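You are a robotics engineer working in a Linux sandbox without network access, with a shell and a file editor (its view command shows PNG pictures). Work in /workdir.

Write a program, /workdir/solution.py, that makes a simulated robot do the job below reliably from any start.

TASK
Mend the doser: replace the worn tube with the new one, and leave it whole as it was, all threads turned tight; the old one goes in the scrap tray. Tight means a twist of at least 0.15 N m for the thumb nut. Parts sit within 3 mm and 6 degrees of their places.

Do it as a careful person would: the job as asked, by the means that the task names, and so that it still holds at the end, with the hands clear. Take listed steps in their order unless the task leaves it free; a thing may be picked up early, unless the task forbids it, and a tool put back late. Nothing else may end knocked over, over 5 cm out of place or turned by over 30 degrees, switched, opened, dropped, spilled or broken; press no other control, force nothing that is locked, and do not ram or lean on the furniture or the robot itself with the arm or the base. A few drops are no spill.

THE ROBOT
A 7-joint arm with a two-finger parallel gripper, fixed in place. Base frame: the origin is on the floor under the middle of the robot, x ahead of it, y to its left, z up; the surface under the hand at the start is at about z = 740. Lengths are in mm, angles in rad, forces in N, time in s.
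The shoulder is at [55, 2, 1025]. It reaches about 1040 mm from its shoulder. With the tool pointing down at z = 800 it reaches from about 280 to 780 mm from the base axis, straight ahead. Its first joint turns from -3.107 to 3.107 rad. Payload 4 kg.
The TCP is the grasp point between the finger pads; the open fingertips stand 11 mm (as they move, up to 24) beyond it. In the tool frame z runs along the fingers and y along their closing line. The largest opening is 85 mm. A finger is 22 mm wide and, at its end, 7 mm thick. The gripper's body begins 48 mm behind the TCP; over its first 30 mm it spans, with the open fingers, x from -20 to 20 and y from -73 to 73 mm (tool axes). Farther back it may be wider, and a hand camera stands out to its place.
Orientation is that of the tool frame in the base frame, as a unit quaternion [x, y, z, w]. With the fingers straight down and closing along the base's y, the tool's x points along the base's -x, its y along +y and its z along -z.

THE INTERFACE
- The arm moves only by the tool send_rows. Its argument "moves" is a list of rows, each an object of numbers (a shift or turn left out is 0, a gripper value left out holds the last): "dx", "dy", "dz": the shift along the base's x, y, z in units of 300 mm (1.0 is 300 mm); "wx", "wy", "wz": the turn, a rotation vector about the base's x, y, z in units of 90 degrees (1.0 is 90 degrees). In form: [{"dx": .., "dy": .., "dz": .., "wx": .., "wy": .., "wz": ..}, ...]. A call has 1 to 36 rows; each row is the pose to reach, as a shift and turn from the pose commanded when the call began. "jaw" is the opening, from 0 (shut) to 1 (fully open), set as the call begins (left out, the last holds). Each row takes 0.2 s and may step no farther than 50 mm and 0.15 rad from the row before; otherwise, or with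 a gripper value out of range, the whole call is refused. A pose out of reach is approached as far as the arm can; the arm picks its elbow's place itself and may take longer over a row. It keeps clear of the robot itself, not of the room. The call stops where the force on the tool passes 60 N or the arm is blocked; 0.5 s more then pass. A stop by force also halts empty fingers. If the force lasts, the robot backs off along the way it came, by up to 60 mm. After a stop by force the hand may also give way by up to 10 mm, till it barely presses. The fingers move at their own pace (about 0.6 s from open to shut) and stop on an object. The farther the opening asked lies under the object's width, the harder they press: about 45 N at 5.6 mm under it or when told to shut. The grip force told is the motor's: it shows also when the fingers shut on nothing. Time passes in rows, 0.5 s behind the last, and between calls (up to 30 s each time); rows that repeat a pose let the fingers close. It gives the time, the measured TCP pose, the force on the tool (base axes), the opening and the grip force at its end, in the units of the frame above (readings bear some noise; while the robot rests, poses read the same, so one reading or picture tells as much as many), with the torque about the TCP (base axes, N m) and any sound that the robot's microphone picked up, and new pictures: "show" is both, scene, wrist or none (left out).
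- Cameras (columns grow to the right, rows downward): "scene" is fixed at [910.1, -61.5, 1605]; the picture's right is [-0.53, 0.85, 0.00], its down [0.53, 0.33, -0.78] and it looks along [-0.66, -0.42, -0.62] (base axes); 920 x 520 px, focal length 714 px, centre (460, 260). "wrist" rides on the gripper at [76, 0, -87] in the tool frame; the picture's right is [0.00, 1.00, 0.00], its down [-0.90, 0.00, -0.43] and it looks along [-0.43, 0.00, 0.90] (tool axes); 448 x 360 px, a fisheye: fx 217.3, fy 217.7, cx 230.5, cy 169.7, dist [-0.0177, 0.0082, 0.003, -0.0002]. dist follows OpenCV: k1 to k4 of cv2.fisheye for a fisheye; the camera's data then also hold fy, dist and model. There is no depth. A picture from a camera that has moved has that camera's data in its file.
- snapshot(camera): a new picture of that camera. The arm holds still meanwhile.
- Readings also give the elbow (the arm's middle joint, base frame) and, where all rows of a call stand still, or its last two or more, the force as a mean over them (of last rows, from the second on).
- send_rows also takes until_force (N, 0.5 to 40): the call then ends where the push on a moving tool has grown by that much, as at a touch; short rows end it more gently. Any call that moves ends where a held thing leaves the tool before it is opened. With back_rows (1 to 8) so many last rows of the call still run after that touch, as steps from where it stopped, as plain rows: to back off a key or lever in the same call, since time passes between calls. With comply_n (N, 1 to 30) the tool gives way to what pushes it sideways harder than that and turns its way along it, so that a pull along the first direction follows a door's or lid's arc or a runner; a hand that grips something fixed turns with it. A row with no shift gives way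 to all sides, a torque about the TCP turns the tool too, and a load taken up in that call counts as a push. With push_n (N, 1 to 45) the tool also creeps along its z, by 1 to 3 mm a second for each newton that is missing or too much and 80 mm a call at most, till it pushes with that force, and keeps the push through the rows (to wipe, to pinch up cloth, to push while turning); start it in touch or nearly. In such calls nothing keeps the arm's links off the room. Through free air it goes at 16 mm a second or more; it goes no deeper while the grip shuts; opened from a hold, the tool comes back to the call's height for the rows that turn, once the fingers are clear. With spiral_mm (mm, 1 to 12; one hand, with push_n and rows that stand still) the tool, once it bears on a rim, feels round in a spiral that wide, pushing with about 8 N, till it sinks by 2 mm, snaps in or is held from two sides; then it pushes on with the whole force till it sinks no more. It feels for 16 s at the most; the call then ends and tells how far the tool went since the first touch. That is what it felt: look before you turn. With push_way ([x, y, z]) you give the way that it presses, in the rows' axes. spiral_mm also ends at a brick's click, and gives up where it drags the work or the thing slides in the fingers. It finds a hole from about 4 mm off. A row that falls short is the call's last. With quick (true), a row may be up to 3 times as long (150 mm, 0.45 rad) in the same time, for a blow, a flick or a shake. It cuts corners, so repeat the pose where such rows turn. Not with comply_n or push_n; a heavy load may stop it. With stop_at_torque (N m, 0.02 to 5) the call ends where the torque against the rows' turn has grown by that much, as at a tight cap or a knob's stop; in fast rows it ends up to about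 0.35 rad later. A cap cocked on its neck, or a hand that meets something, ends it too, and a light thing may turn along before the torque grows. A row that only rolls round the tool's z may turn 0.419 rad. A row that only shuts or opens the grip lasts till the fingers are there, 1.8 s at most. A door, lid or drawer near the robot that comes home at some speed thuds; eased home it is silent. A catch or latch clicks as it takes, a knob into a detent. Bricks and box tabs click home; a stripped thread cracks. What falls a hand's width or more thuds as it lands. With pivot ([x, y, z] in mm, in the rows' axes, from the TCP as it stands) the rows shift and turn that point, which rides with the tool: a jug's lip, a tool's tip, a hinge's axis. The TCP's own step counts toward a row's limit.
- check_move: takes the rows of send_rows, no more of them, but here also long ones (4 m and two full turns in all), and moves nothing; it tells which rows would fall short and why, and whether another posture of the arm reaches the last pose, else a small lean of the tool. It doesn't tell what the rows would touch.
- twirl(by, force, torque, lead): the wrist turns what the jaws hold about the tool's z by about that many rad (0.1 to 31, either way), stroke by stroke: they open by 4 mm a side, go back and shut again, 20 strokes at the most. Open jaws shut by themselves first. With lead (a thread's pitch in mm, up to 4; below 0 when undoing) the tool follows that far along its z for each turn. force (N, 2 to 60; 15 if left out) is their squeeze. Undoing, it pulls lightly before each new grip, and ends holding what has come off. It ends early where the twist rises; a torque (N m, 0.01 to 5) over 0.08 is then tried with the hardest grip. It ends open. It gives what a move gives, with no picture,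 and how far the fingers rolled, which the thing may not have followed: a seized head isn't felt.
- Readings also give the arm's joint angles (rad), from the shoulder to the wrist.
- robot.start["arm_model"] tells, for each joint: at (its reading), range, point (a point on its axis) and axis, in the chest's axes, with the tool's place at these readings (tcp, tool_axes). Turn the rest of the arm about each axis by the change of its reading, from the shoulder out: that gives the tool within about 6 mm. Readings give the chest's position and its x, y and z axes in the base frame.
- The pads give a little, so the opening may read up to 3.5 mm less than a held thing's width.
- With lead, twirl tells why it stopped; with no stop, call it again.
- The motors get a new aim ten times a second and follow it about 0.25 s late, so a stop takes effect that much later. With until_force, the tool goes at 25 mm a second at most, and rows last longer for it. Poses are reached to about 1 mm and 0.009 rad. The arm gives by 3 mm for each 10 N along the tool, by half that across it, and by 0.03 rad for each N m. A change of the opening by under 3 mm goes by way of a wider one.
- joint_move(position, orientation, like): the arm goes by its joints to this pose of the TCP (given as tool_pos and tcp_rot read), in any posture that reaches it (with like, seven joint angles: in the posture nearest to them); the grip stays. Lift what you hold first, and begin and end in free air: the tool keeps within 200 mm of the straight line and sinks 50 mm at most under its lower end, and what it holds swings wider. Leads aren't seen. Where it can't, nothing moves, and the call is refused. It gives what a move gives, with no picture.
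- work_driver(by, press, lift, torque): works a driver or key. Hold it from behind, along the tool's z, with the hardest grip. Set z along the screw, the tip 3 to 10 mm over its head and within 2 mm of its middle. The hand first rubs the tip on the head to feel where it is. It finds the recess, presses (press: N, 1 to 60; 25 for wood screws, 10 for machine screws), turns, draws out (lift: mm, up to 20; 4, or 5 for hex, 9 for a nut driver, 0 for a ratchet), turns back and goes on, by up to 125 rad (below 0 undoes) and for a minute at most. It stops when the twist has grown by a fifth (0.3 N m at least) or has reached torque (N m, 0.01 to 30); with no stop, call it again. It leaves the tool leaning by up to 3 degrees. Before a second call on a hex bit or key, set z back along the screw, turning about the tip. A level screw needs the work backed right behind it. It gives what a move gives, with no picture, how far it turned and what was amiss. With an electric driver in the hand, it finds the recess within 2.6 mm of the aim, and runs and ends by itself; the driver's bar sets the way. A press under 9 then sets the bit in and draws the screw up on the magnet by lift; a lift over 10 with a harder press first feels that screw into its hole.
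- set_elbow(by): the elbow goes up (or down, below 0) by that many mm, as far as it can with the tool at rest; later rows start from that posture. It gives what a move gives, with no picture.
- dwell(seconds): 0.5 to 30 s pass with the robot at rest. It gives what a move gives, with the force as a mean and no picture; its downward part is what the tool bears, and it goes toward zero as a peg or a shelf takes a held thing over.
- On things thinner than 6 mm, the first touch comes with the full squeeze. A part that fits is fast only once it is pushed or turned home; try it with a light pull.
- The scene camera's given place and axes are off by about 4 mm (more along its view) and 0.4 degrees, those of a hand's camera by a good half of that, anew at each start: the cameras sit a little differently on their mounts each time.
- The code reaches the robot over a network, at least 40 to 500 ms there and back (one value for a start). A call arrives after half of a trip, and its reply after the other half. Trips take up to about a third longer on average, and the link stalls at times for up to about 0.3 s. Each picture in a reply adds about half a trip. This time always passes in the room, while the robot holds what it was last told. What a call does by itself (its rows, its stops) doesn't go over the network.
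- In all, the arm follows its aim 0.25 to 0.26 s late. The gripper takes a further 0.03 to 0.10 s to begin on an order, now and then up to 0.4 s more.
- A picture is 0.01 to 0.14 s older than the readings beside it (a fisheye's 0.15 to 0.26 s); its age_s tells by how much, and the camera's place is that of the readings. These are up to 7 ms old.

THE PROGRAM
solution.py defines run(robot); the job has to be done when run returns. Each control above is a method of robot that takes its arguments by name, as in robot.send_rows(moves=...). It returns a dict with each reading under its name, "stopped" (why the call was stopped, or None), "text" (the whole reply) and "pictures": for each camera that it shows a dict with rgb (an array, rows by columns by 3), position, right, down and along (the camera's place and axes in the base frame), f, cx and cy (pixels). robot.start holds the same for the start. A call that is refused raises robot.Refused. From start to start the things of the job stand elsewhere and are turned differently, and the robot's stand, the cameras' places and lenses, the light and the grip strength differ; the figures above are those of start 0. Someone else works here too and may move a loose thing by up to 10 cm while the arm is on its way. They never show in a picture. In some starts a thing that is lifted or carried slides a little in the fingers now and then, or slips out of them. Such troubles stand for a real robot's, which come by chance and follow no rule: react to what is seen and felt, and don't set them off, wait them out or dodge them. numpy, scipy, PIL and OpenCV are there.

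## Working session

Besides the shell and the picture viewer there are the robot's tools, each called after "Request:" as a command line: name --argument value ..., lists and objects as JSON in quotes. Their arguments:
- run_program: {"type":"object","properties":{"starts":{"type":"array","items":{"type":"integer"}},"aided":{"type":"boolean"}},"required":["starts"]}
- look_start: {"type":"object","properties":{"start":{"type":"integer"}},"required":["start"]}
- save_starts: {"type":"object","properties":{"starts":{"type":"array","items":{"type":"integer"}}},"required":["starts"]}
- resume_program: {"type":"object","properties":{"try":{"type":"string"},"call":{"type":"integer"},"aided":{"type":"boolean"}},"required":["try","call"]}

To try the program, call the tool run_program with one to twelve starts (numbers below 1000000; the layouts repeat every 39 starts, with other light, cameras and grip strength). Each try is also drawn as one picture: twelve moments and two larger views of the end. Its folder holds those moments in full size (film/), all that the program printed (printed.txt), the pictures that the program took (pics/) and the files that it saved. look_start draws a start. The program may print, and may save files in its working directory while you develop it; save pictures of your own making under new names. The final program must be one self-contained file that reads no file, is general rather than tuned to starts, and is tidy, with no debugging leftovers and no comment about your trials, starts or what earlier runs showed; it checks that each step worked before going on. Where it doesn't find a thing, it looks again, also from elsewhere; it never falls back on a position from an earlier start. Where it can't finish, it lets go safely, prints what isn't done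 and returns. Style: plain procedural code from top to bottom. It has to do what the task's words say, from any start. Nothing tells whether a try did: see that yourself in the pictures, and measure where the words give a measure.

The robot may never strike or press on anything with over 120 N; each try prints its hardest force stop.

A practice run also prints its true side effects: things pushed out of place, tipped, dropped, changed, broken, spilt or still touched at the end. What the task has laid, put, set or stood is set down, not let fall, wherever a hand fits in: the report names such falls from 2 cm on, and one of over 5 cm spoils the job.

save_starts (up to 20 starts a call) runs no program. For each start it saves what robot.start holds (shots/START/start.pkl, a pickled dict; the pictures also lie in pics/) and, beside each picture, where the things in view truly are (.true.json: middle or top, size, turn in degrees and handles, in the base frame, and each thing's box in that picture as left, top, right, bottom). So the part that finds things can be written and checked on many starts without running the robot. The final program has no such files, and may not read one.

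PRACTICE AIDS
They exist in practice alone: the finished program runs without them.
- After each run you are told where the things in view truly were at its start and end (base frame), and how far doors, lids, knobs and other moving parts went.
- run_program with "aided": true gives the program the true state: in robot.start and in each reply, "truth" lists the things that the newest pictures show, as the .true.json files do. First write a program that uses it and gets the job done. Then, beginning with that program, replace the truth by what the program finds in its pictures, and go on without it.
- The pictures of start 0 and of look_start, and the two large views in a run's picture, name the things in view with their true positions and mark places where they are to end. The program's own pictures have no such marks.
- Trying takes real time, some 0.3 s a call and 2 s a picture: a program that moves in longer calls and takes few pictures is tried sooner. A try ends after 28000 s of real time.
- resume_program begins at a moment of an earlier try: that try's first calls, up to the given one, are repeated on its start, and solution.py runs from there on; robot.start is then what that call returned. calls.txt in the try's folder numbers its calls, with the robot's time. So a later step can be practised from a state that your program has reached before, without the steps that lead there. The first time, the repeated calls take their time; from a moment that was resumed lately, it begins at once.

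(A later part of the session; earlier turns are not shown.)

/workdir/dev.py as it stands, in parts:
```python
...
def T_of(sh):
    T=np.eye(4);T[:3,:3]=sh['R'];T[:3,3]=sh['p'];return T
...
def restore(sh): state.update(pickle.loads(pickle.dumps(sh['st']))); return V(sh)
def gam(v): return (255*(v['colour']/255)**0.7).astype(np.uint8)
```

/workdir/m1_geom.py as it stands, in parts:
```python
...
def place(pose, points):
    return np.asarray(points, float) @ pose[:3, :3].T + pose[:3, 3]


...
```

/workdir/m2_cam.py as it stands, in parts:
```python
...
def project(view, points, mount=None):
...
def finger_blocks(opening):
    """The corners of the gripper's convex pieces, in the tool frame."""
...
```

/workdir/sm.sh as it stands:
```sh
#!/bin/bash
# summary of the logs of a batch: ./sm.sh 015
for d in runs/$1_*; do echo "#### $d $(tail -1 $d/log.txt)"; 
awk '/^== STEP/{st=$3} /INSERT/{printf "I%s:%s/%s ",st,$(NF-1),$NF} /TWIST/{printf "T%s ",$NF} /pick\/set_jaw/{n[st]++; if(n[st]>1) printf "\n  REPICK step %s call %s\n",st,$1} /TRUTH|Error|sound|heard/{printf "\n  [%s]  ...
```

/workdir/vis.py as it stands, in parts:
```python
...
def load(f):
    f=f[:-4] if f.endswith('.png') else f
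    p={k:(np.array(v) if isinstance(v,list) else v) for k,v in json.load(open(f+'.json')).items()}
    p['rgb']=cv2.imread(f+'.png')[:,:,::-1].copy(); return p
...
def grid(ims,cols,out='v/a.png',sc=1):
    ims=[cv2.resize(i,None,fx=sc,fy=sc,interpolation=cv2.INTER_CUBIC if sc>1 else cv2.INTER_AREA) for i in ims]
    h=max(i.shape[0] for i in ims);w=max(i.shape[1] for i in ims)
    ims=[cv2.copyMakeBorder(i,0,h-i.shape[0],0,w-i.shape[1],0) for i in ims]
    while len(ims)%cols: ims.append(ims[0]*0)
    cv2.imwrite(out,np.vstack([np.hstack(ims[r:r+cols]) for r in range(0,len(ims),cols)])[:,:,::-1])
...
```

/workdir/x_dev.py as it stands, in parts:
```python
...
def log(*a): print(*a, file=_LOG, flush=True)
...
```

Request:
run_program --starts '[199,200,206,212,215,217,218,227]' --aided true

```text
start 199: the program ran to its end; ended at 1218 s after 227 calls; force stops 0; side effects: none; picture: runs/015_start199/film.png
truly, at the start (base frame, mm): doser middle [112.0, -557.0, 784.0], turned 117.0 degrees; new tube middle [-141.0, -699.0, 754.0], turned -160.0 degrees; rotor middle [104.0, -561.0, 800.0], turned 117.0 degrees; pump cover middle [104.0, -561.0, 826.0], turned 117.0 degrees; roller middle [114.0, -580.0, 802.0], turned 117.0 degrees; roller middle [95.0, -543.0, 802.0], turned 117.0 degrees; thumb nut middle [131.0, -615.0, 827.0], turned 117.0 degrees; thumb nut middle [78.0, -508.0, 827.0], turned 117.0 degrees; worn tube middle [120.0, -554.0, 800.0], turned 117.0 degrees; scrap top [327.0, -768.0, 744.0], turned 171.0 degrees; pump spring middle [-200.0, -450.0, 758.0], turned -168.0 degrees; pump barrel middle [0.0, -410.0, 791.0], turned -173.0 degrees; blue spares tray middle [-143.0, -683.0, 744.0], turned 166.0 degrees
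truly, at the end (base frame, mm): doser middle [112.0, -557.0, 784.0], turned 117.0 degrees; new tube middle [119.0, -554.0, 800.0], turned 117.0 degrees; rotor middle [104.0, -562.0, 800.0], turned 117.0 degrees; pump cover middle [104.0, -562.0, 826.0], turned 117.0 degrees; roller middle [113.0, -581.0, 802.0], turned 116.0 degrees; roller middle [94.0, -544.0, 802.0], turned 117.0 degrees; thumb nut middle [131.0, -615.0, 827.0], turned 136.0 degrees; thumb nut middle [77.0, -508.0, 827.0], turned 118.0 degrees; worn tube middle [320.0, -749.0, 754.0], turned 171.0 degrees; scrap top [327.0, -768.0, 744.0], turned 171.0 degrees; pump barrel middle [0.0, -410.0, 791.0], turned -173.0 degrees; scrap tray middle [327.0, -768.0, 752.0], turned 171.0 degrees; blue spares tray middle [-143.0, -683.0, 744.0], turned 166.0 degrees; doser leaflet middle [100.0, -1000.0, 873.0], turned 180.0 degrees; pump spring middle [-200.0, -450.0, 758.0], turned -168.0 degrees

start 200: the program ran to its end; ended at 1150 s after 243 calls; force stops 0; side effects: none; picture: runs/015_start200/film.png
truly, at the start (base frame, mm): doser middle [444.0, -33.0, 784.0], turned -72.0 degrees; new tube middle [579.0, -349.0, 753.0], turned 163.0 degrees; rotor middle [452.0, -30.0, 800.0], turned -72.0 degrees; pump cover middle [452.0, -30.0, 826.0], turned -72.0 degrees; roller middle [446.0, -10.0, 802.0], turned -72.0 degrees; roller middle [459.0, -50.0, 802.0], turned -72.0 degrees; thumb nut middle [434.0, 27.0, 827.0], turned -72.0 degrees; thumb nut middle [471.0, -87.0, 827.0], turned -72.0 degrees; worn tube middle [436.0, -35.0, 800.0], turned -72.0 degrees; scrap top [593.0, 187.0, 744.0], turned -99.0 degrees; scrap tray middle [593.0, 187.0, 752.0], turned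 -99.0 degrees; pump barrel middle [310.0, -100.0, 791.0], turned -83.0 degrees
truly, at the end (base frame, mm): doser middle [444.0, -32.0, 784.0], turned -72.0 degrees; new tube middle [436.0, -35.0, 800.0], turned -72.0 degrees; rotor middle [453.0, -30.0, 800.0], turned -72.0 degrees; pump cover middle [452.0, -30.0, 826.0], turned -72.0 degrees; roller middle [446.0, -10.0, 802.0], turned -67.0 degrees; roller middle [460.0, -49.0, 802.0], turned -71.0 degrees; thumb nut middle [434.0, 28.0, 827.0], turned -90.0 degrees; thumb nut middle [471.0, -86.0, 827.0], turned -73.0 degrees; worn tube middle [592.0, 186.0, 754.0], turned 81.0 degrees; scrap top [593.0, 187.0, 744.0], turned -99.0 degrees; pump barrel middle [310.0, -100.0, 791.0], turned -83.0 degrees; scrap tray middle [593.0, 187.0, 752.0], turned -99.0 degrees; pump spring middle [350.0, -300.0, 758.0], turned -78.0 degrees; blue spares tray middle [628.0, -235.0, 744.0], turned -102.0 degrees

start 206: the program ran to its end; ended at 576 s after 117 calls; force stops 0; side effects: dp leaflet on the floor; picture: runs/015_start206/film.png
truly, at the start (base frame, mm): doser middle [653.0, -74.0, 784.0], turned -28.0 degrees; new tube middle [649.0, -316.0, 754.0], turned 154.0 degrees; rotor middle [657.0, -66.0, 800.0], turned -28.0 degrees; pump cover middle [657.0, -66.0, 826.0], turned -28.0 degrees; roller middle [638.0, -56.0, 802.0], turned -28.0 degrees; roller middle [675.0, -76.0, 802.0], turned -28.0 degrees; thumb nut middle [604.0, -38.0, 827.0], turned -28.0 degrees; thumb nut middle [710.0, -95.0, 827.0], turned -28.0 degrees; worn tube middle [649.0, -81.0, 800.0], turned -28.0 degrees; scrap top [672.0, 172.0, 744.0], turned -85.0 degrees; pump barrel middle [310.0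, -150.0, 791.0], turned -83.0 degrees; pump spring middle [350.0, -350.0, 758.0], turned -78.0 degrees; blue spares tray middle [661.0, -310.0, 744.0], turned -68.0 degrees; scrap tray middle [672.0, 172.0, 752.0], turned -85.0 degrees
truly, at the end (base frame, mm): doser middle [653.0, -74.0, 784.0], turned -28.0 degrees; new tube middle [649.0, -316.0, 754.0], turned 154.0 degrees; rotor middle [657.0, -67.0, 800.0], turned -30.0 degrees; pump cover middle [448.0, 23.0, 752.0], turned -87.0 degrees; roller middle [639.0, -56.0, 802.0], turned -30.0 degrees; roller middle [358.0, -190.0, 749.0], turned 108.0 degrees; thumb nut middle [459.0, -127.0, 749.0], turned -122.0 degrees; thumb nut middle [512.0, -192.0, 749.0], turned -127.0 degrees; worn tube middle [649.0, -82.0, 800.0], turned -28.0 degrees; scrap top [672.0, 172.0, 744.0], turned -85.0 degrees; pump barrel middle [310.0, -150.0, 791.0], turned -83.0 degrees; pump spring middle [350.0, -350.0, 758.0], turned -78.0 degrees; scrap tray middle [672.0, 172.0, 752.0], turned -85.0 degrees; blue spares tray middle [661.0, -310.0, 744.0], turned -68.0 degrees
"solution.py", line 772, in reach_for
    view = approach("doser" if fitted else name, lambda: raised(best_grasp(name), 36))
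  File "solution.py", line 733, in approach
    raise RuntimeError(f"the {name} can't be made out from near by")
RuntimeError: the first roller can't be made out from near by

start 212: the program ran to its end; ended at 1333 s after 276 calls; force stops 0; side effects: none; picture: runs/015_start212/film.png
truly, at the start (base frame, mm): doser middle [183.0, -602.0, 784.0], turned 154.0 degrees; new tube middle [293.0, -827.0, 750.0], turned -148.0 degrees; rotor middle [179.0, -611.0, 800.0], turned 154.0 degrees; pump cover middle [179.0, -611.0, 826.0], turned 154.0 degrees; roller middle [197.0, -620.0, 802.0], turned 154.0 degrees; roller middle [160.0, -601.0, 802.0], turned 154.0 degrees; thumb nut middle [232.0, -637.0, 827.0], turned 154.0 degrees; thumb nut middle [125.0, -584.0, 827.0], turned 154.0 degrees; worn tube middle [186.0, -595.0, 800.0], turned 154.0 degrees; scrap top [419.0, -548.0, 744.0], turned -155.0 degrees; pump barrel middle [7.0, -573.0, 791.0], turned -128.0 degrees
truly, at the end (base frame, mm): doser middle [182.0, -603.0, 784.0], turned 154.0 degrees; new tube middle [186.0, -596.0, 800.0], turned 154.0 degrees; rotor middle [179.0, -611.0, 800.0], turned 154.0 degrees; pump cover middle [178.0, -611.0, 826.0], turned 155.0 degrees; roller middle [198.0, -620.0, 802.0], turned 152.0 degrees; roller middle [160.0, -602.0, 802.0], turned 138.0 degrees; thumb nut middle [232.0, -637.0, 827.0], turned -99.0 degrees; thumb nut middle [124.0, -585.0, 827.0], turned 179.0 degrees; worn tube middle [418.0, -549.0, 754.0], turned -155.0 degrees; scrap top [419.0, -548.0, 744.0], turned -155.0 degrees; pump barrel middle [7.0, -573.0, 791.0], turned -128.0 degrees; scrap tray middle [419.0, -548.0, 752.0], turned -155.0 degrees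; blue spares tray middle [115.0, -902.0, 744.0], turned -120.0 degrees; doser leaflet middle [505.0, -919.0, 873.0], turned -134.0 degrees; pump spring middle [-106.0, -742.0, 758.0], turned -123.0 degrees

start 215: the program ran to its end; ended at 1168 s after 234 calls; force stops 0; side effects: none; picture: runs/015_start215/film.png
truly, at the start (base frame, mm): doser middle [29.0, -700.0, 784.0], turned -169.0 degrees; new tube middle [-195.0, -573.0, 754.0], turned -29.0 degrees; rotor middle [30.0, -709.0, 800.0], turned -169.0 degrees; pump cover middle [30.0, -709.0, 826.0], turned -169.0 degrees; roller middle [51.0, -705.0, 802.0], turned -169.0 degrees; roller middle [10.0, -713.0, 802.0], turned -169.0 degrees; thumb nut middle [89.0, -698.0, 827.0], turned -169.0 degrees; thumb nut middle [-29.0, -720.0, 827.0], turned -169.0 degrees; worn tube middle [27.0, -692.0, 800.0], turned -169.0 degrees; scrap top [275.0, -586.0, 744.0], turned 176.0 degrees; pump spring middle [-250.0, -350.0, 758.0], turned -168.0 degrees; pump barrel middle [-50.0, -310.0, 791.0], turned -173.0 degrees; blue spares tray middle [-193.0, -582.0, 744.0], turned -166.0 degrees
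truly, at the end (base frame, mm): doser middle [27.0, -699.0, 784.0], turned -171.0 degrees; new tube middle [25.0, -691.0, 800.0], turned -172.0 degrees; rotor middle [28.0, -708.0, 800.0], turned -171.0 degrees; pump cover middle [28.0, -707.0, 826.0], turned -171.0 degrees; roller middle [48.0, -705.0, 802.0], turned -171.0 degrees; roller middle [7.0, -711.0, 802.0], turned -173.0 degrees; thumb nut middle [87.0, -698.0, 827.0], turned -176.0 degrees; thumb nut middle [-31.0, -717.0, 827.0], turned -159.0 degrees; worn tube middle [295.0, -588.0, 754.0], turned -4.0 degrees; scrap top [275.0, -586.0, 744.0], turned 176.0 degrees; doser leaflet middle [50.0, -900.0, 873.0], turned -180.0 degrees; scrap tray middle [275.0, -586.0, 752.0], turned 176.0 degrees; blue spares tray middle [-193.0, -582.0, 744.0], turned -166.0 degrees

start 217: the program ran to its end; ended at 1141 s after 226 calls; force stops 0; side effects: none; picture: runs/015_start217/film.png
truly, at the start (base frame, mm): doser middle [488.0, 491.0, 784.0], turned 114.0 degrees; new tube middle [343.0, 645.0, 754.0], turned -79.0 degrees; rotor middle [480.0, 487.0, 800.0], turned 114.0 degrees; pump cover middle [480.0, 487.0, 826.0], turned 114.0 degrees; roller middle [488.0, 468.0, 802.0], turned 114.0 degrees; roller middle [471.0, 506.0, 802.0], turned 114.0 degrees; thumb nut middle [504.0, 432.0, 827.0], turned 114.0 degrees; thumb nut middle [455.0, 542.0, 827.0], turned 114.0 degrees; worn tube middle [495.0, 494.0, 800.0], turned 114.0 degrees; scrap top [651.0, 314.0, 744.0], turned 136.0 degrees; doser leaflet middle [283.0, 283.0, 873.0], turned 135.0 degrees; glass cloth middle [47.0, 551.0, 767.0], its own corners [[43.0, 608.0, 741.0], [-24.0, 663.0, 746.0], [2.0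, 547.0, 741.0], [168.0, 508.0, 751.0]], 17% lying open; blue spares tray middle [355.0, 656.0, 744.0], turned 108.0 degrees
truly, at the end (base frame, mm): doser middle [487.0, 490.0, 784.0], turned 114.0 degrees; new tube middle [494.0, 494.0, 800.0], turned 114.0 degrees; rotor middle [479.0, 487.0, 800.0], turned 115.0 degrees; pump cover middle [479.0, 486.0, 826.0], turned 115.0 degrees; roller middle [488.0, 468.0, 802.0], turned 115.0 degrees; roller middle [470.0, 506.0, 802.0], turned 115.0 degrees; thumb nut middle [504.0, 432.0, 827.0], turned 105.0 degrees; thumb nut middle [454.0, 541.0, 827.0], turned 112.0 degrees; worn tube middle [650.0, 317.0, 754.0], turned -44.0 degrees; scrap top [651.0, 314.0, 744.0], turned 136.0 degrees; scrap tray middle [651.0, 314.0, 752.0], turned 136.0 degrees; doser leaflet middle [283.0, 283.0, 873.0], turned 135.0 degrees; blue spares tray middle [355.0, 656.0, 744.0], turned 108.0 degrees; pump barrel middle [629.0, 771.0, 791.0], turned 142.0 degrees

start 218: the program ran to its end; ended at 1292 s after 272 calls; force stops 0; side effects: none; picture: runs/015_start218/film.png
truly, at the start (base frame, mm): doser middle [319.0, 539.0, 784.0], turned -10.0 degrees; new tube middle [514.0, 766.0, 754.0], turned 27.0 degrees; rotor middle [321.0, 548.0, 800.0], turned -10.0 degrees; pump cover middle [321.0, 548.0, 826.0], turned -10.0 degrees; roller middle [300.0, 552.0, 802.0], turned -10.0 degrees; roller middle [341.0, 544.0, 802.0], turned -10.0 degrees; thumb nut middle [262.0, 559.0, 827.0], turned -10.0 degrees; thumb nut middle [380.0, 537.0, 827.0], turned -10.0 degrees; worn tube middle [318.0, 531.0, 800.0], turned -10.0 degrees; scrap top [94.0, 676.0, 744.0], turned 30.0 degrees
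truly, at the end (base frame, mm): doser middle [320.0, 540.0, 784.0], turned -11.0 degrees; new tube middle [319.0, 531.0, 800.0], turned -11.0 degrees; rotor middle [321.0, 548.0, 800.0], turned -15.0 degrees; pump cover middle [321.0, 549.0, 826.0], turned -11.0 degrees; roller middle [302.0, 554.0, 802.0], turned -11.0 degrees; roller middle [342.0, 543.0, 802.0], turned -15.0 degrees; thumb nut middle [262.0, 560.0, 827.0], turned -27.0 degrees; thumb nut middle [380.0, 537.0, 827.0], turned -4.0 degrees; worn tube middle [94.0, 676.0, 754.0], turned 30.0 degrees; scrap top [94.0, 676.0, 744.0], turned 30.0 degrees; pump barrel middle [400.0, 410.0, 791.0], turned 7.0 degrees; scrap tray middle [94.0, 676.0, 752.0], turned 30.0 degrees; blue spares tray middle [531.0, 766.0, 744.0], turned -9.0 degrees; pump spring middle [600.0, 450.0, 758.0], turned 12.0 degrees

start 227: the program ran to its end; ended at 1291 s after 274 calls; force stops 0; side effects: none; picture: runs/015_start227/film.png
truly, at the start (base frame, mm): doser middle [468.0, 469.0, 784.0], turned -175.0 degrees; new tube middle [490.0, 731.0, 750.0], turned 33.0 degrees; rotor middle [469.0, 460.0, 800.0], turned -175.0 degrees; pump cover middle [469.0, 460.0, 826.0], turned -175.0 degrees; roller middle [490.0, 462.0, 802.0], turned -175.0 degrees; roller middle [448.0, 458.0, 802.0], turned -175.0 degrees; thumb nut middle [528.0, 466.0, 827.0], turned -175.0 degrees; thumb nut middle [409.0, 455.0, 827.0], turned -175.0 degrees; worn tube middle [467.0, 477.0, 800.0], turned -175.0 degrees; scrap top [648.0, 319.0, 744.0], turned 123.0 degrees; doser leaflet middle [283.0, 283.0, 873.0], turned 135.0 degrees; glass cloth middle [46.0, 551.0, 767.0], its own corners [[43.0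, 609.0, 741.0], [-24.0, 663.0, 746.0], [2.0, 547.0, 741.0], [168.0, 508.0, 751.0]], 17% lying open; blue spares tray middle [320.0, 657.0, 744.0], turned 145.0 degrees
truly, at the end (base frame, mm): doser middle [468.0, 469.0, 784.0], turned -175.0 degrees; new tube middle [467.0, 477.0, 800.0], turned -175.0 degrees; rotor middle [468.0, 460.0, 800.0], turned -173.0 degrees; pump cover middle [469.0, 460.0, 826.0], turned -175.0 degrees; roller middle [489.0, 463.0, 802.0], turned -176.0 degrees; roller middle [447.0, 458.0, 802.0], turned -173.0 degrees; thumb nut middle [528.0, 465.0, 827.0], turned -164.0 degrees; thumb nut middle [409.0, 455.0, 827.0], turned -119.0 degrees; worn tube middle [647.0, 322.0, 754.0], turned 123.0 degrees; scrap top [648.0, 319.0, 744.0], turned 123.0 degrees; scrap tray middle [648.0, 319.0, 752.0], turned 123.0 degrees; doser leaflet middle [282.0, 277.0, 873.0], turned 136.0 degrees; blue spares tray middle [321.0, 660.0, 744.0], turned 145.0 degrees; pump barrel middle [629.0, 771.0, 791.0], turned 142.0 degrees
```

```bash
cd /workdir; ./sm.sh 015 | cut -c1-260
```

```text
#### runs/015_start199 real 1250
I6:0/7.5 I6:1/-1.0 I7:0/-0.5 I8:0/1.5 I9:0/0.4 I10:0/-0.3 T-0.15] I11:0/-0.1 T-0.1] 
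#### runs/015_start200 real 1239
I6:0/-0.8 I7:0/0.1 I8:0/-0.2 I9:0/0.7 I10:0/-0.5 T0.0] I11:0/-0.3 T-0.13] 
#### runs/015_start206 real 699
  [3] 83 park/set_down t551 [436.3, -192.5, 837.7] F [1 0 0] w 0.0 q3 0.1 q7 0.1 stopped in row 11: the held thing left the tool; the commanded pose is now the measured one 
  [3]    TRUTH [('roller', [639.0, -56.0, 802.0], -30.0, 0), ('roller', [358.0, -190.0, 749.0], 108.0, 180)]
  [3]    TRUTH [('roller', [639.0, -56.0, 802.0], -30.0, 0), ('roller', [358.0, -190.0, 749.0], 108.0, 180)]
  [3] 88 pick/reach_for/approach/travel t557 [979.3, -83.6, 864.5] F [-1 -1  0] w 32.1 q3 0.1 q7 -0.0  ['out of reach, approached as far as the arm can: row 19 (row 19: joint 4 at its end (1 is at the shoulder); short by 30.0 mm and 0.0
  [3]    TRUTH [('roller', [639.0, -56.0, 802.0], -30.0, 0), ('roller', [358.0, -190.0, 749.0], 108.0, 180)]
  [3]    TRUTH [('roller', [639.0, -56.0, 802.0], -30.0, 0), ('roller', [358.0, -190.0, 749.0], 108.0, 180)]
  [3]    TRUTH [('roller', [639.0, -56.0, 802.0], -30.0, 0), ('roller', [358.0, -190.0, 749.0], 108.0, 180)]
  [3]    TRUTH [('roller', [639.0, -56.0, 802.0], -30.0, 0), ('roller', [358.0, -190.0, 749.0], 108.0, 180)]
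  [3]    TRUTH [('roller', [639.0, -56.0, 802.0], -30.0, 0), ('roller', [358.0, -190.0, 749.0], 108.0, 180)]
  [3]    TRUTH [('roller', [639.0, -56.0, 802.0], -30.0, 0), ('roller', [358.0, -190.0, 749.0], 108.0, 180)]
  [3]    TRUTH [('roller', [639.0, -56.0, 802.0], -30.0, 0), ('roller', [358.0, -190.0, 749.0], 108.0, 180)]
  [3]    TRUTH [('roller', [639.0, -56.0, 802.0], -30.0, 0), ('roller', [358.0, -190.0, 749.0], 108.0, 180)]
  [3]    TRUTH [('roller', [639.0, -56.0, 802.0], -30.0, 0), ('roller', [358.0, -190.0, 749.0], 108.0, 180)]
  [3]    TRUTH [('roller', [639.0, -56.0, 802.0], -30.0, 0), ('roller', [358.0, -190.0, 749.0], 108.0, 180)]
  [3]    TRUTH [('roller', [639.0, -56.0, 802.0], -30.0, 0), ('roller', [358.0, -190.0, 749.0], 108.0, 180)]
  [3]    TRUTH [('roller', [639.0, -56.0, 802.0], -30.0, 0), ('roller', [358.0, -190.0, 749.0], 108.0, 180)]
  [3]     raise RuntimeError(f"the {name} can't be made out from near by")
  [3] RuntimeError: the first roller can't be made out from near by
#### runs/015_start212 real 1348
  REPICK step 6 call 153
I6:0/7.6 I6:1/7.9 I6:2/-1.1 I7:0/-0.7 I8:0/-0.1 I9:0/-0.3 I10:0/-0.1 T-0.05] I11:0/3.3 I11:1/1.2 T-0.08] 
#### runs/015_start215 real 1257
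I6:0/7.3 I6:1/0.2 I7:0/-0.1 I8:0/3.3 I8:1/-0.3 I9:0/0.5 I10:0/-0.9 T0.02] I11:0/-0.2 T-0.02] 
#### runs/015_start217 real 1251
I6:0/8.5 I6:1/1.2 I7:0/-0.5 I8:0/0.7 I9:0/-0.2 I10:0/0.2 T0.0] I11:0/0.1 T-0.01] 
#### runs/015_start218 real 1314
  REPICK step 6 call 152
I6:0/0.6 I7:0/-0.2 I8:0/2.7 I8:1/4.1 I8:2/16.9 I8:3/-0.3 I9:0/-0.1 I10:0/-0.2 T0.02] I11:0/0.2 T0.17] T-0.04] 
#### runs/015_start227 real 1314
  REPICK step 6 call 140
  REPICK step 6 call 157
I6:0/21.3 I6:1/-0.8 I7:0/0.6 I8:0/3.4 I8:1/-0.0 I9:0/-0.0 I10:0/2.0 T0.01] I11:0/-0.3 T0.01] 
```

View /workdir/runs/015_start206/film.png

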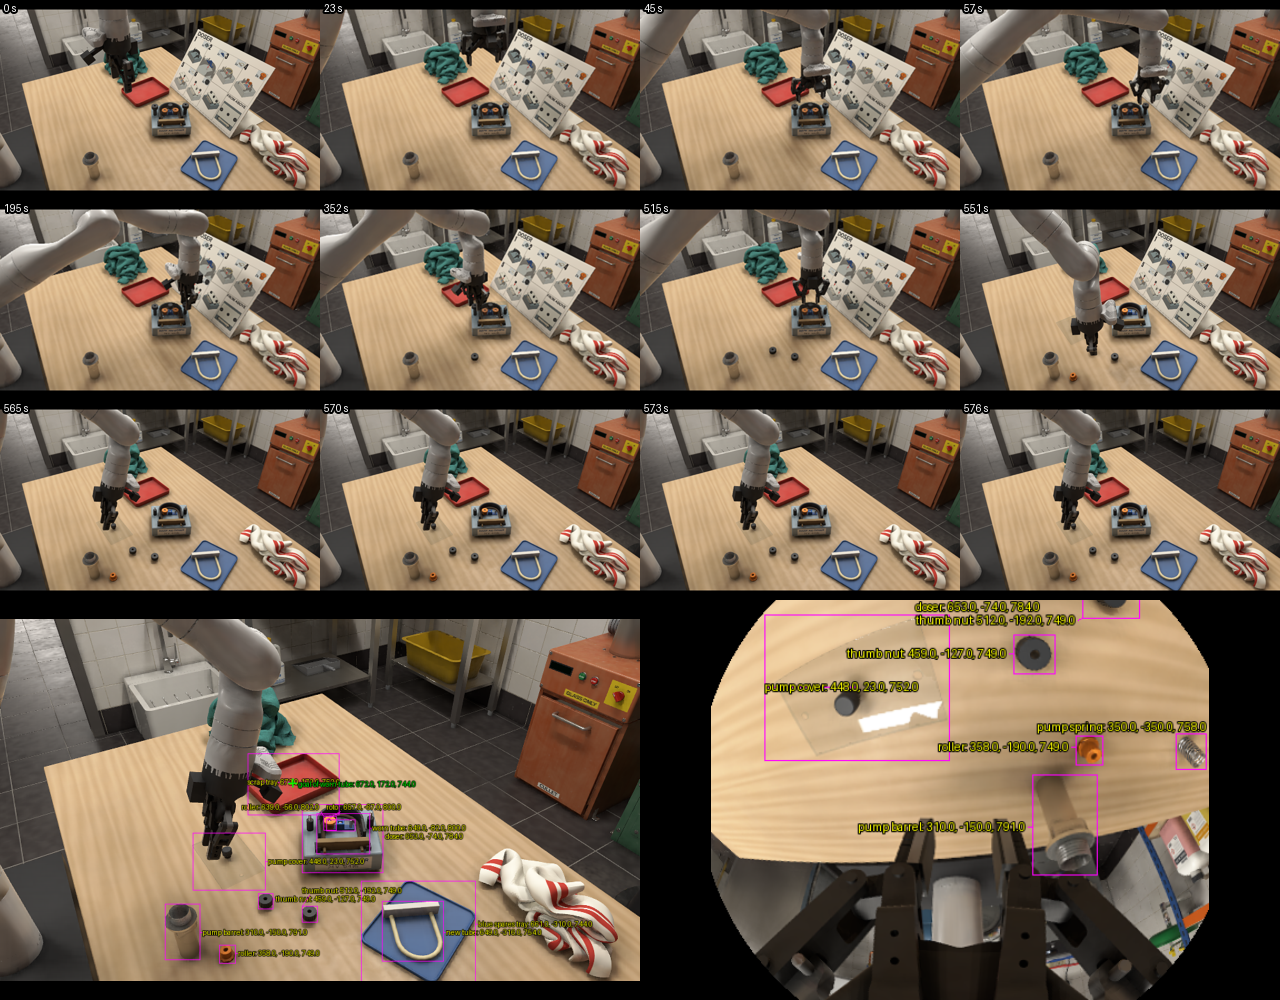

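```bash
cd /workdir && sed -n '/STEP 3/,/^89 /p' runs/015_start206/log.txt | cut -c1-200; echo; sed -n '/STEP 6/,/STEP 7/p' runs/015_start227/log.txt | grep -v settle | cut -c1-200; grep -h -B3 TWIST runs/015_start218/log.txt | cut -c1-260
```

```text
== STEP 3 first roller park after call 72
73 pick/reach_for/set_jaw t534 [447.1, 23.8, 799.6] F [ 0  0 -1] w 31.1 q3 -0.0 q7 -0.0  
74 pick/reach_for/approach/travel t537 [677.5, -75.2, 861.4] F [1 0 0] w 31.1 q3 0.1 q7 -0.3  
75 pick/reach_for/approach/look wrist
     fit doser 0.79 [657.8 -66.7 740. ] d [ 0.  -0.3  0. ] [ 0.   0.  -0.1]  err [ 0.8 -0.7  0. ] yaw -0.1 tilt 0
     fit first roller 0.95 [676.4 -76.5 793. ] d [0.1 0.1 0. ] [0. 0. 0.]  err [ 1.4 -0.5  0.5] yaw 0.0 tilt 0
76 pick/reach_for/settle t539 [677.5, -75.6, 848.0] F [0 0 1] w 31.1 q3 0.1 q7 -0.3  
77 pick/reach_for/settle t540 [676.4, -77.0, 847.7] F [0 0 0] w 31.1 q3 0.1 q7 -0.3  
78 pick/reach_for/lower t542 [675.7, -77.6, 826.0] F [0 1 0] w 31.1 q3 0.1 q7 -0.3  
79 pick/set_jaw t543 [675.7, -77.7, 826.2] F [1 0 0] w 24.7 q3 0.1 q7 -0.3  
80 pick t545 [675.5, -77.6, 848.8] F [ 0  0 -1] w 24.7 q3 0.1 q7 -0.3  
spot first roller [ 435. -193.] spare 25
81 park/set_down/travel t548 [433.6, -196.0, 883.7] F [1 0 0] w 24.7 q3 0.1 q7 0.1  
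82 park/set_down/look wrist
     fit first roller 0.81 [ 433.3 -196.3  850.5] d [-0.4 -0.3  0. ] [0. 0. 0.]  err [ 0.3 -0.3  0. ] yaw 0.0 tilt 0
83 park/set_down t551 [436.3, -192.5, 837.7] F [1 0 0] w 0.0 q3 0.1 q7 0.1 stopped in row 11: the held thing left the tool; the commanded pose is now the measured one 
84 park/set_down/lost/find_again/look wrist
   TRUTH [('roller', [639.0, -56.0, 802.0], -30.0, 0), ('roller', [358.0, -190.0, 749.0], 108.0, 180)]
85 park/set_down/lost/find_again/look scene
   TRUTH [('roller', [639.0, -56.0, 802.0], -30.0, 0), ('roller', [358.0, -190.0, 749.0], 108.0, 180)]
86 park/set_down/lost/find_again/find_again/search_table/look scene
     fit first roller 0.61 [666.2  -8.1 740. ] d [0.8 0.9 0. ] [0. 0. 0.]  err [ 27.2  47.9 -52.5] yaw 0.0 tilt 0
     fit first roller 0.74 [1265.1  -27.4  740. ] d [2.4 3.4 0. ] [0. 0. 0.]  err [626.1  28.6 -52.5] yaw 0.0 tilt 0
     fit first roller 0.50 [1224.1  -50.3  740. ] d [0.3 2.3 0. ] [0. 0. 0.]  err [585.1   5.7 -52.5] yaw 0.0 tilt 0
87 pick/reach_for/set_jaw t552 [436.3, -192.5, 837.6] F [ 0  0 -2] w 32.1 q3 0.1 q7 0.1  
88 pick/reach_for/approach/travel t557 [979.3, -83.6, 864.5] F [-1 -1  0] w 32.1 q3 0.1 q7 -0.0  ['out of reach, approached as far as the arm can: row 19 (row 19: joint 4 at its end (1 is at the shoul
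89 pick/reach_for/approach/look wrist

== STEP 6 new tube install after call 116
117 pick/reach_for/set_jaw t634 [681.6, 342.6, 803.1] F [ 0  0 -1] w 28.0 q3 0.3 q7 -1.4  
118 pick/reach_for/approach/travel t640 [505.8, 694.3, 804.1] F [-1  0  1] w 28.0 q3 0.1 q7 -0.4  
119 pick/reach_for/approach/look wrist
     fit new tube 0.04 [512.1 700.6 739.8] d [ 1.5  1.  -0.2] [-0.  -0.  -3.9] COLOUR [-0.    0.01 -0.07] err [-35.6  94.4   0.3] yaw -1.5 tilt 0
     fit new tube 0.99 [549.1 605.3 737.8] d [ 1.1 -2.8 -2.2] [0.  0.3 0.9]  err [ 0.6 -1.3 -1.7] yaw -0.1 tilt 0
120 pick/reach_for/approach/travel t644 [548.6, 603.6, 805.5] F [ 0 -1  0] w 28.0 q3 0.1 q7 -0.3  
121 pick/reach_for/approach/look wrist
     fit new tube 0.99 [549.1 607.  738.4] d [-0.   1.6  0.5] [ 0.4 -0.1 -0. ]  err [ 0.7  0.2 -0.8] yaw -0.1 tilt 0
124 pick/reach_for/lower t650 [546.8, 603.9, 766.6] F [0 0 0] w 28.0 q3 0.1 q7 -0.3  
125 pick/set_jaw t651 [546.9, 604.0, 766.9] F [0 0 0] w 11.7 q3 0.1 q7 -0.3  
126 pick t653 [546.5, 603.5, 795.4] F [0 0 0] w 11.7 q3 0.1 q7 -0.3  
spot new tube [242. 533.] spare -16
spot new tube [242. 533.] spare -16
127 install/park/set_down/travel t657 [230.5, 503.0, 878.3] F [ 0  0 -1] w 11.7 q3 0.4 q7 -1.4  
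128 install/park/set_down/look wrist
     fit new tube 0.74 [234.3 502.8 850.6] d [0.4 0.6 0.9] [ 0.3  0.4 -0.1] COLOUR [-0.13 -0.17 -0.29] err [ 0.5  0.4 -0.5] yaw -0.6 tilt 0
129 install/park/set_down t662 [229.5, 503.4, 779.9] F [-1  2  0] w 11.7 q3 0.4 q7 -1.4  
130 install/park/set_down/lower t666 [230.4, 501.9, 771.8] F [0 1 0] w 11.7 q3 0.3 q7 -1.4 stopped in row 11: force 
131 install/park/set_down/lower t668 [230.1, 502.4, 766.9] F [1 0 1] w 11.7 q3 0.3 q7 -1.4 stopped in row 9: force 
132 install/park/set_down/let_go/set_jaw t669 [230.2, 502.6, 767.1] F [0 1 1] w 27.5 q3 0.3 q7 -1.4  
133 install/park/set_down/let_go t671 [230.9, 501.4, 796.4] F [0 0 0] w 27.9 q3 0.4 q7 -1.4  
134 install/park/set_down/look wrist
     fit new tube 0.87 [234.  502.7 739.4] d [ 0.3  0.7 -0.6] [0.5 0.2 0. ]  err [1.1 0.3 0.3] yaw -0.5 tilt 0
135 pick/reach_for/set_jaw t672 [230.9, 501.4, 796.3] F [0 0 0] w 27.9 q3 0.4 q7 -1.4  
136 pick/reach_for/approach/travel t680 [233.1, 502.1, 805.5] F [ 0 -1  0] w 27.9 q3 -0.5 q7 1.3  
137 pick/reach_for/approach/look wrist
     fit new tube 0.74 [235.2 502.3 738.2] d [ 1.2 -0.4 -1.1] [ 0.8 -0.3 -0. ]  err [ 2.2 -0.3 -0.3] yaw -0.5 tilt 0
139 pick/reach_for/lower t684 [234.9, 502.1, 767.4] F [ 1  0 -1] w 27.9 q3 -0.5 q7 1.3  
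140 pick/set_jaw t686 [233.9, 502.2, 767.6] F [-1  0 -1] w 11.8 q3 -0.4 q7 1.3  
141 pick t688 [234.5, 502.9, 795.3] F [1 0 0] w 11.8 q3 -0.5 q7 1.3  
142 install/approach/travel t695 [464.4, 518.4, 856.4] F [-1  1  0] w 11.8 q3 0.2 q7 -0.8  
143 install/approach/look wrist
     fit doser 0.57 [469.3 460.6 740. ] d [0.2 0.3 0. ] [ 0.   0.  -0.3]  err [1.3 0.6 0. ] yaw -1.2 tilt 0
     fit new tube 0.38 [461.8 518.3 826.6] d [-1.4  0.1 -0.4] [-2.5 -2.5  2.7]  err [-0.4  0.3  2.4] yaw 2.8 tilt 0
spot new tube [242. 533.] spare -16
144 install/park/set_down/travel t698 [250.8, 562.0, 879.9] F [0 0 0] w 11.8 q3 0.2 q7 -1.4  
145 install/park/set_down/look wrist
     fit new tube 0.26 [247.  562.1 850.5] d [-2.5 -0.3 -0.1] [ 0.8 -2.7  2.2] COLOUR [-0.13 -0.17 -0.18] err [-2.2  1.1  5.5] yaw 2.3 tilt 0
146 install/park/set_down t703 [252.3, 564.1, 781.4] F [ 0 -1 -1] w 11.8 q3 0.2 q7 -1.4  
147 install/park/set_down/lower t706 [251.3, 563.3, 774.6] F [0 0 1] w 11.8 q3 0.2 q7 -1.4 stopped in row 11: force 
148 install/park/set_down/lower t708 [251.4, 563.5, 774.6] F [0 0 1] w 11.8 q3 0.2 q7 -1.4 stopped in row 4: force 
149 install/park/set_down/let_go/set_jaw t709 [251.4, 563.5, 774.6] F [0 0 0] w 27.9 q3 0.2 q7 -1.4  
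150 install/park/set_down/let_go t710 [252.2, 562.4, 803.6] F [ 0 -1  0] w 27.9 q3 0.2 q7 -1.4  
151 install/park/set_down/look wrist
     fit new tube 0.96 [251.8 564.3 739.4] d [ 2.   1.  -0.6] [ 0.5 -0.4 -0.1]  err [0.6 1.7 0.2] yaw 0.1 tilt 0
152 pick/reach_for/set_jaw t712 [252.0, 562.7, 804.1] F [0 1 0] w 27.9 q3 0.2 q7 -1.4  
153 pick/reach_for/approach/travel t714 [250.3, 564.6, 804.9] F [0 1 0] w 27.9 q3 0.2 q7 -1.4  
154 pick/reach_for/approach/look wrist
     fit new tube 0.95 [251.8 564.1 739.2] d [ 0.  -0.2 -0.1] [0.1 0.4 0. ]  err [0.6 1.5 0.2] yaw 0.2 tilt 0
156 pick/reach_for/lower t719 [252.1, 564.2, 768.2] F [0 0 1] w 27.9 q3 0.2 q7 -1.4  
157 pick/set_jaw t720 [252.2, 564.4, 768.7] F [0 1 0] w 12.0 q3 0.2 q7 -1.4  
158 pick t722 [252.3, 564.2, 797.8] F [0 0 0] w 12.0 q3 0.2 q7 -1.4  
159 install/approach/travel t726 [464.5, 519.0, 857.4] F [ 0 -1  0] w 12.0 q3 0.1 q7 -0.8  
160 install/approach/look wrist
     fit doser 0.66 [469.4 460.5 740. ] d [ 0.1 -0.1  0. ] [ 0.  0. -0.]  err [1.4 0.5 0. ] yaw -1.2 tilt 0
     fit new tube 0.77 [464.2 519.4 828. ] d [-0.2  0.4  0. ] [ 0.3 -0.1  0.1]  err [ 0.4  1.6 -0.4] yaw -0.3 tilt 0
163 install/insert/lower t731 [466.3, 517.9, 841.1] F [0 0 1] w 12.0 q3 0.1 q7 -0.8 stopped in row 10: force 
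164 install/insert/lower t733 [466.2, 518.0, 840.7] F [1 0 0] w 12.0 q3 0.1 q7 -0.8 stopped in row 7: force 
INSERT new tube 0 21.3
165 install/insert t734 [465.7, 518.5, 846.9] F [ 0  0 -1] w 12.0 q3 0.1 q7 -0.8  
170 install/insert/lower t746 [464.5, 518.4, 818.6] F [0 0 1] w 12.0 q3 0.1 q7 -0.8 stopped in row 31: force 
INSERT new tube 1 -0.8
171 install/let_go/set_jaw t747 [464.5, 518.3, 818.5] F [ 0 -1 -1] w 27.9 q3 0.1 q7 -0.8  
172 install/let_go t748 [463.5, 518.3, 848.5] F [0 0 0] w 27.9 q3 0.1 q7 -0.8  
173 install/look wrist
     fit doser 0.78 [469.5 460.7 740. ] d [0.1 0.2 0. ] [0.  0.  0.1]  err [1.5 0.7 0. ] yaw -1.1 tilt 0
     fit new tube 0.84 [464.9 518.7 790.3] d [0.3 0.2 0.3] [ 0.   0.  -0.1]  err [1.2 1.8 0.8] yaw -0.2 tilt 0
== STEP 7 first roller install after call 173
241 install/tighten/twirl t1046 [380.8, 537.7, 845.2] F [ 0  0 -1] w 37.3 q3 -0.0 q7 -0.8 the twist at the wrist rose to the torque asked for ['fingers rolled: 4.712', 'strokes: 4']
242 install/tighten/set_jaw t1047 [380.9, 537.7, 845.3] F [1 0 0] w 23.9 q3 -0.0 q7 -0.8  
243 install/tighten t1050 [380.9, 537.6, 845.3] F [-2  0  0] w 23.9 q3 0.0 q7 -0.8 stopped in row 8: the torque grew by the amount asked; the commanded pose is now the measured one 
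TWIST [0.09, -0.1, 0.02]
--
263 install/tighten/twirl t1254 [262.1, 559.7, 847.8] F [0 0 0] w 37.1 q3 -0.1 q7 -0.8 the twist at the wrist rose to the torque asked for ['fingers rolled: 7.854', 'strokes: 5']
264 install/tighten/set_jaw t1255 [262.1, 559.7, 847.8] F [ 0 -1  2] w 23.9 q3 -0.1 q7 -0.8  
265 install/tighten t1267 [262.0, 559.6, 847.8] F [0 0 2] w 24.2 q3 -0.1 q7 -0.9  
TWIST [-0.13, 0.02, 0.17]
266 install/tighten/twirl t1278 [261.6, 558.7, 847.5] F [-1  1  0] w 37.3 q3 -0.0 q7 -0.9 the twist at the wrist rose to the torque asked for ['fingers rolled: 0.017', 'strokes: 2']
267 install/tighten/set_jaw t1280 [261.0, 559.0, 847.7] F [0 0 1] w 24.0 q3 -0.0 q7 -0.9  
268 install/tighten t1287 [261.2, 559.1, 847.7] F [-1 -1  2] w 24.6 q3 -0.0 q7 -1.0 stopped in row 25: the torque grew by the amount asked; the commanded pose is now the measured one 
TWIST [0.16, 0.1, -0.04]
```

```bash
cd /workdir && cat > grips.sh <<'E'
#!/bin/bash
# in-hand fits that moved or disagree with the truth
for d in runs/$1_*; do python3 - $d <<'P'
import sys,re,numpy as np
L=open(sys.argv[1]+'/log.txt').read().split('\n'); cur=''
for l in L:
    if not l.startswith('   '): cur=l
    elif ('set_down/look' in cur or 'install/approach/look' in cur or 'install/look' in cur) and 'fit' in l and 'doser' not in l:
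        a=[np.array(x.split(),float) for x in re.findall(r'\[([^\]]*)\]',l)]
        if a[0][2]>770 and (np.abs(a[1]).max()>1.5 or np.abs(a[2]).max()>2.5 or (len(a)>3 and np.abs(a[-1]).max()>2.3) or ('tilt' in l and int(l.split()[-1])>2)): print(sys.argv[1][-8:],cur.split()[0],l.strip())
P
done
E
chmod +x grips.sh; ./grips.sh 015; grep -h "pick/set_jaw" runs/015_*/log.txt | awk '{for(i=1;i<=NF;i++) if($i=="w") printf "%s ",$(i+1)}'
```

```text
start199 112 fit worn tube 0.50 [ 326.2 -709.   852.3] d [ 1.4  0.3 -0.1] [ 0.3  0.5 -0.6]  err [ 0.7  1.2 -0.6] yaw -0.5 tilt 8
start199 167 fit second roller 0.94 [ 113.3 -579.2  793.3] d [-0.3  0.3  0.3] [0. 0. 0.]  err [ 0.3  0.8 -0.2] yaw 0.0 tilt 5
start200 138 fit new tube 0.57 [397.1 -43.  830.2] d [-0.3  1.7  1.2] [ 0.3  0.3 -0.3]  err [-0.9  0.3 -0.1] yaw 0.1 tilt 1
start206 51 fit second nut 0.91 [ 462.7 -127.2  849.5] d [ 3.  -1.3 -0.2] [0. 0. 0.]  err [ 2.7 -1.2  2.5] yaw 0.0 tilt 2
start212 39 fit first nut 0.77 [   4.8 -682.7  850.4] d [-0.1  0.  -0.1] [0. 0. 0.]  err [-0.3 -0.7  2.4] yaw 0.0 tilt 1
start212 136 fit new tube 0.56 [ 206.3 -557.8  827.4] d [ 0.9  1.2 -1. ] [-1.4 -0.4  0. ] COLOUR [-0.   -0.16 -0.08] err [1.7 1.1 3. ] yaw 0.0 tilt 1
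start212 138 fit new tube 0.68 [ 459.7 -312.   849.1] d [-0.1  0.7 -1. ] [-0.5 -1.5 -0.2]  err [-0.4  2.3  3.3] yaw -0.3 tilt 1
start215 31 fit first nut 0.90 [ -29.6 -568.3  850.3] d [ 0.2 -1.8 -0. ] [0. 0. 0.]  err [ 0.4 -1.3  0.3] yaw 0.0 tilt 2
start215 49 fit second nut 0.92 [ -71.7 -441.7  850. ] d [-0.1 -2.5 -0.1] [0. 0. 0.]  err [ 0.4 -2.7  2. ] yaw 0.0 tilt 1
start215 78 fit first roller 0.70 [ -41.6 -520.   849.9] d [ 0.3 -1.8 -0. ] [0. 0. 0.]  err [ 0.4 -1.   0.4] yaw 0.0 tilt 0
start215 109 fit worn tube 0.72 [ 291.3 -629.3  850.6] d [ 2.1 -1.3  0.2] [-0.3  0.4  0.1]  err [ 0.2 -1.4  0.1] yaw -0.0 tilt 0
start227 32 fit first nut 0.78 [555.6 142.9 849.3] d [ 1.7  1.  -0.2] [0. 0. 0.]  err [1.6 0.9 1.3] yaw 0.0 tilt 1
start227 143 fit new tube 0.38 [461.8 518.3 826.6] d [-1.4  0.1 -0.4] [-2.5 -2.5  2.7]  err [-0.4  0.3  2.4] yaw 2.8 tilt 0
start227 145 fit new tube 0.26 [247.  562.1 850.5] d [-2.5 -0.3 -0.1] [ 0.8 -2.7  2.2] COLOUR [-0.13 -0.17 -0.18] err [-2.2  1.1  5.5] yaw 2.3 tilt 0
start227 218 fit cover 0.82 [469.2 461.6 842.7] d [ 0.9 -0.5  0.5] [-0.2 -0.1  3.4]  err [ 0.2  0.6 -0.3] yaw -0.6 tilt 0
start227 235 fit first nut 0.82 [411.9 455.4 842.8] d [ 2.8 -1.   0.2] [0. 0. 0.]  err [ 1.9 -0.7 -1.2] yaw 0.0 tilt 0
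24.6 24.9 20.1 25.1 24.8 12.3 11.7 24.9 24.8 19.9 23.9 24.9 24.3 24.7 19.9 24.9 25.0 12.1 11.9 24.9 24.8 19.9 23.9 24.0 24.9 24.4 20.1 24.7 24.6 24.5 19.8 24.6 25.0 12.1 12.2 12.1 24.8 24.8 20.0 24.5 24.9 25.4 24.8 20.0 24.8 24.8 12.0 12.1 24.9 24.8 20.0 23.8 24.1 24.5 24.8 20.0 24.5 25.1 12.0 11.8 24.9 24.5 20.1 24.5 23.8 24.7 24.9 19.9 24.7 24.9 11.9 11.8 12.1 25.0 24.9 19.9 23.9 24.2 24.6 24.9 20.0 24.9 24.8 12.1 11.7 11.8 12.0 24.9 24.9 19.8 24.0 25.1 
```

```bash
cd /workdir && cat > fin.py <<'E'
import sys,glob,pickle,numpy as np
for d in sorted(glob.glob('runs/%s_*'%sys.argv[1])):
    S=pickle.load(open(d+'/shots.pkl','rb')); last={}; out=[]
    for s in S:
        for x in s['truth'] or []:
            if x['name'] in('doser leaflet','pump barrel','pump spring','blue spares tray','scrap tray','doser'):
                c=np.array([*x['centre'],x['yaw']])
                if x['name'] not in last: last[x['name']]=c
                if np.abs((c-last[x['name']]+180)%360-180).max()>2: out.append('%s moved %s by call %d %s'%(x['name'],c-last[x['name']],s['n'],s['who'])); last[x['name']]=c
    T=[s for s in S if s['truth'] and any(x['name']=='doser' for x in s['truth'])][-1]['truth']; D=[x for x in T if x['name']=='doser'][0]; a=np.radians(D['yaw']); R=np.array([[np.cos(a),np.sin(a)],[-np.sin(a),np.cos(a)]])
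    print(d[5:],' '.join('%s(%d,%d,%d t%d%s)'%(x['name'].split()[-1],*np.round(R@(np.array(x['centre'])-D['centre'])[:2]-(0,9)),x['centre'][2],x['tilt'],' y%d'%((x['yaw']-D['yaw']+180)%360-180) if x['name'] in('rotor','pump cover','new tube') else '') for x in T if x['name'] in('rotor','roller','pump cover','new tube','thumb nut')))
    for o in out: print('    ',o)
E
python3 fin.py 015; sed -n '/STEP 8/,/STEP 9/p' runs/015_start218/log.txt | grep -E "lower|fit|INSERT" | cut -c1-170
```

```text
015_start199 tube(-1,-17,800 t0 y0) rotor(-1,0,800 t0 y0) cover(-1,0,826 t0 y0) roller(-22,1,802 t0) roller(20,1,802 t0) nut(-60,0,827 t0) nut(60,0,827 t0)
015_start200 tube(0,-18,800 t0 y0) rotor(1,0,800 t0 y0) cover(1,-1,826 t0 y0) roller(-20,0,802 t0) roller(21,1,802 t0) nut(-60,0,827 t0) nut(60,0,827 t0)
015_start206 tube(110,-225,754 t0 y-178) rotor(0,-1,800 t0 y-2) cover(-227,-20,752 t0 y-59) roller(-21,0,802 t0) roller(-206,-250,749 t180) nut(-146,-147,749 t0) nut(-69,-179,749 t0)
015_start212 tube(-1,-17,800 t0 y0) rotor(-1,0,800 t0 y0) cover(0,0,826 t0 y1) roller(-22,-1,802 t0) roller(20,0,802 t0) nut(-60,0,827 t0) nut(60,0,827 t0)
015_start215 tube(1,-17,800 t0 y-1) rotor(0,0,800 t0 y0) cover(0,-1,826 t0 y0) roller(-20,0,802 t0) roller(22,0,802 t0) nut(-59,-1,827 t0) nut(60,0,827 t0)
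     doser moved [-3.  1.  0. -2.] by call 214 install/look
015_start217 tube(1,-17,800 t0 y0) rotor(1,0,800 t0 y1) cover(0,0,826 t0 y1) roller(-21,-1,802 t0) roller(22,0,802 t0) nut(-60,-1,827 t0) nut(60,0,827 t0)
015_start218 tube(1,-18,800 t0 y0) rotor(-1,-1,800 t0 y-4) cover(-1,0,826 t0 y0) roller(-20,1,802 t0) roller(21,-2,802 t0) nut(-61,0,827 t0) nut(59,0,827 t0)
015_start227 tube(0,-17,800 t0 y0) rotor(1,0,800 t0 y2) cover(0,0,826 t0 y0) roller(-20,-1,802 t0) roller(22,0,802 t0) nut(-59,0,827 t0) nut(60,0,827 t0)
     blue spares tray moved [1. 3. 0. 0.] by call 143 install/approach/look
     doser leaflet moved [-1. -6.  0.  1.] by call 151 install/park/set_down/look
     fit second roller 0.97 [315.7 391.3 740. ] d [-0.2  0.3  0. ] [0. 0. 0.]  err [0.7 0.3 0.5] yaw 0.0 tilt 0
182 pick/reach_for/lower t767 [315.8, 391.6, 773.3] F [ 0  0 -1] w 31.5 q3 0.5 q7 0.4  
     fit doser 0.75 [321.5 547.7 740. ] d [ 0.4 -0.2  0. ] [ 0.   0.  -0.1]  err [ 0.5 -0.3  0. ] yaw -0.5 tilt 0
     fit second roller 0.84 [300.2 550.8 826. ] d [-0.1 -0.2 -0. ] [0. 0. 0.]  err [ 0.2 -0.1  0.5] yaw 0.0 tilt 0
188 install/insert/lower t781 [300.9, 552.0, 829.2] F [-2  0  1] w 24.9 q3 0.8 q7 -0.9 stopped in row 23: force 
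189 install/insert/lower t783 [300.9, 552.4, 829.2] F [-1  0  1] w 24.9 q3 0.8 q7 -0.9 stopped in row 5: force 
INSERT second roller 0 2.7
192 install/insert/lower t791 [300.0, 552.2, 830.7] F [0 0 0] w 24.9 q3 0.8 q7 -0.9 stopped in row 21: force 
193 install/insert/lower t793 [300.1, 552.2, 830.6] F [-1  0  1] w 24.9 q3 0.8 q7 -0.9 stopped in row 8: force 
INSERT second roller 1 4.1
199 install/insert/lower t801 [301.3, 549.7, 843.4] F [0 0 0] w 24.9 q3 0.8 q7 -0.9 stopped in row 9: force 
200 install/insert/lower t803 [301.2, 550.4, 843.4] F [0 0 1] w 24.9 q3 0.8 q7 -0.9 stopped in row 5: force 
INSERT second roller 2 16.9
203 install/insert/lower t812 [301.9, 553.2, 826.2] F [0 0 1] w 24.9 q3 0.8 q7 -0.9 stopped in row 25: force 
INSERT second roller 3 -0.3
     fit doser 0.73 [321.5 548.1 740. ] d [-0.   0.3  0. ] [ 0.   0.  -0.1]  err [0.5 0.1 0. ] yaw 3.4 tilt 0
     fit second roller 0.90 [301.5 553.3 792.2] d [ 0.7  1.4 -0.8] [0. 0. 0.]  err [ 0.5  0.3 -0.3] yaw 0.0 tilt 0
```

```bash
cd /workdir
cat > t13.py <<'E'
from dev import *
ims=[]
def blk(x0,x1,y,z0,z1): return np.array([(x,s*y,z) for x in(x0,x1) for s in(1,-1) for z in(z0,z1)],float)
def scenes():
    for r in ('015_start206','015_start199','015_start200','015_start212','015_start217','015_start218','015_start215'):
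        sc=[x for x in S(r).values() if not x['pic'].get('model')]
        yield sc[-1]
        if '206' in r: yield sc[5]
for sh in scenes():
    v=restore(sh); T=T_of(sh); k=3
    im=cv2.resize(gam(v),None,fx=k,fy=k,interpolation=cv2.INTER_CUBIC)
    for b in finger_blocks(sh['w'])+[blk(40,92,46,-85,-125),blk(-62,46,46,-85,-170)]:
        cv2.polylines(im,[cv2.convexHull(np.round((project(v,place(T,b))+.5)*k).astype(np.int32))],True,(0,255,0),1)
    c=(project(v,place(T,(0,0,-70)))*k); ims.append(cv2.getRectSubPix(im,(440,500),(float(c[0]),float(c[1]))))
grid(ims,4)
E
python3 t13.py
```

```text
(no output)
```

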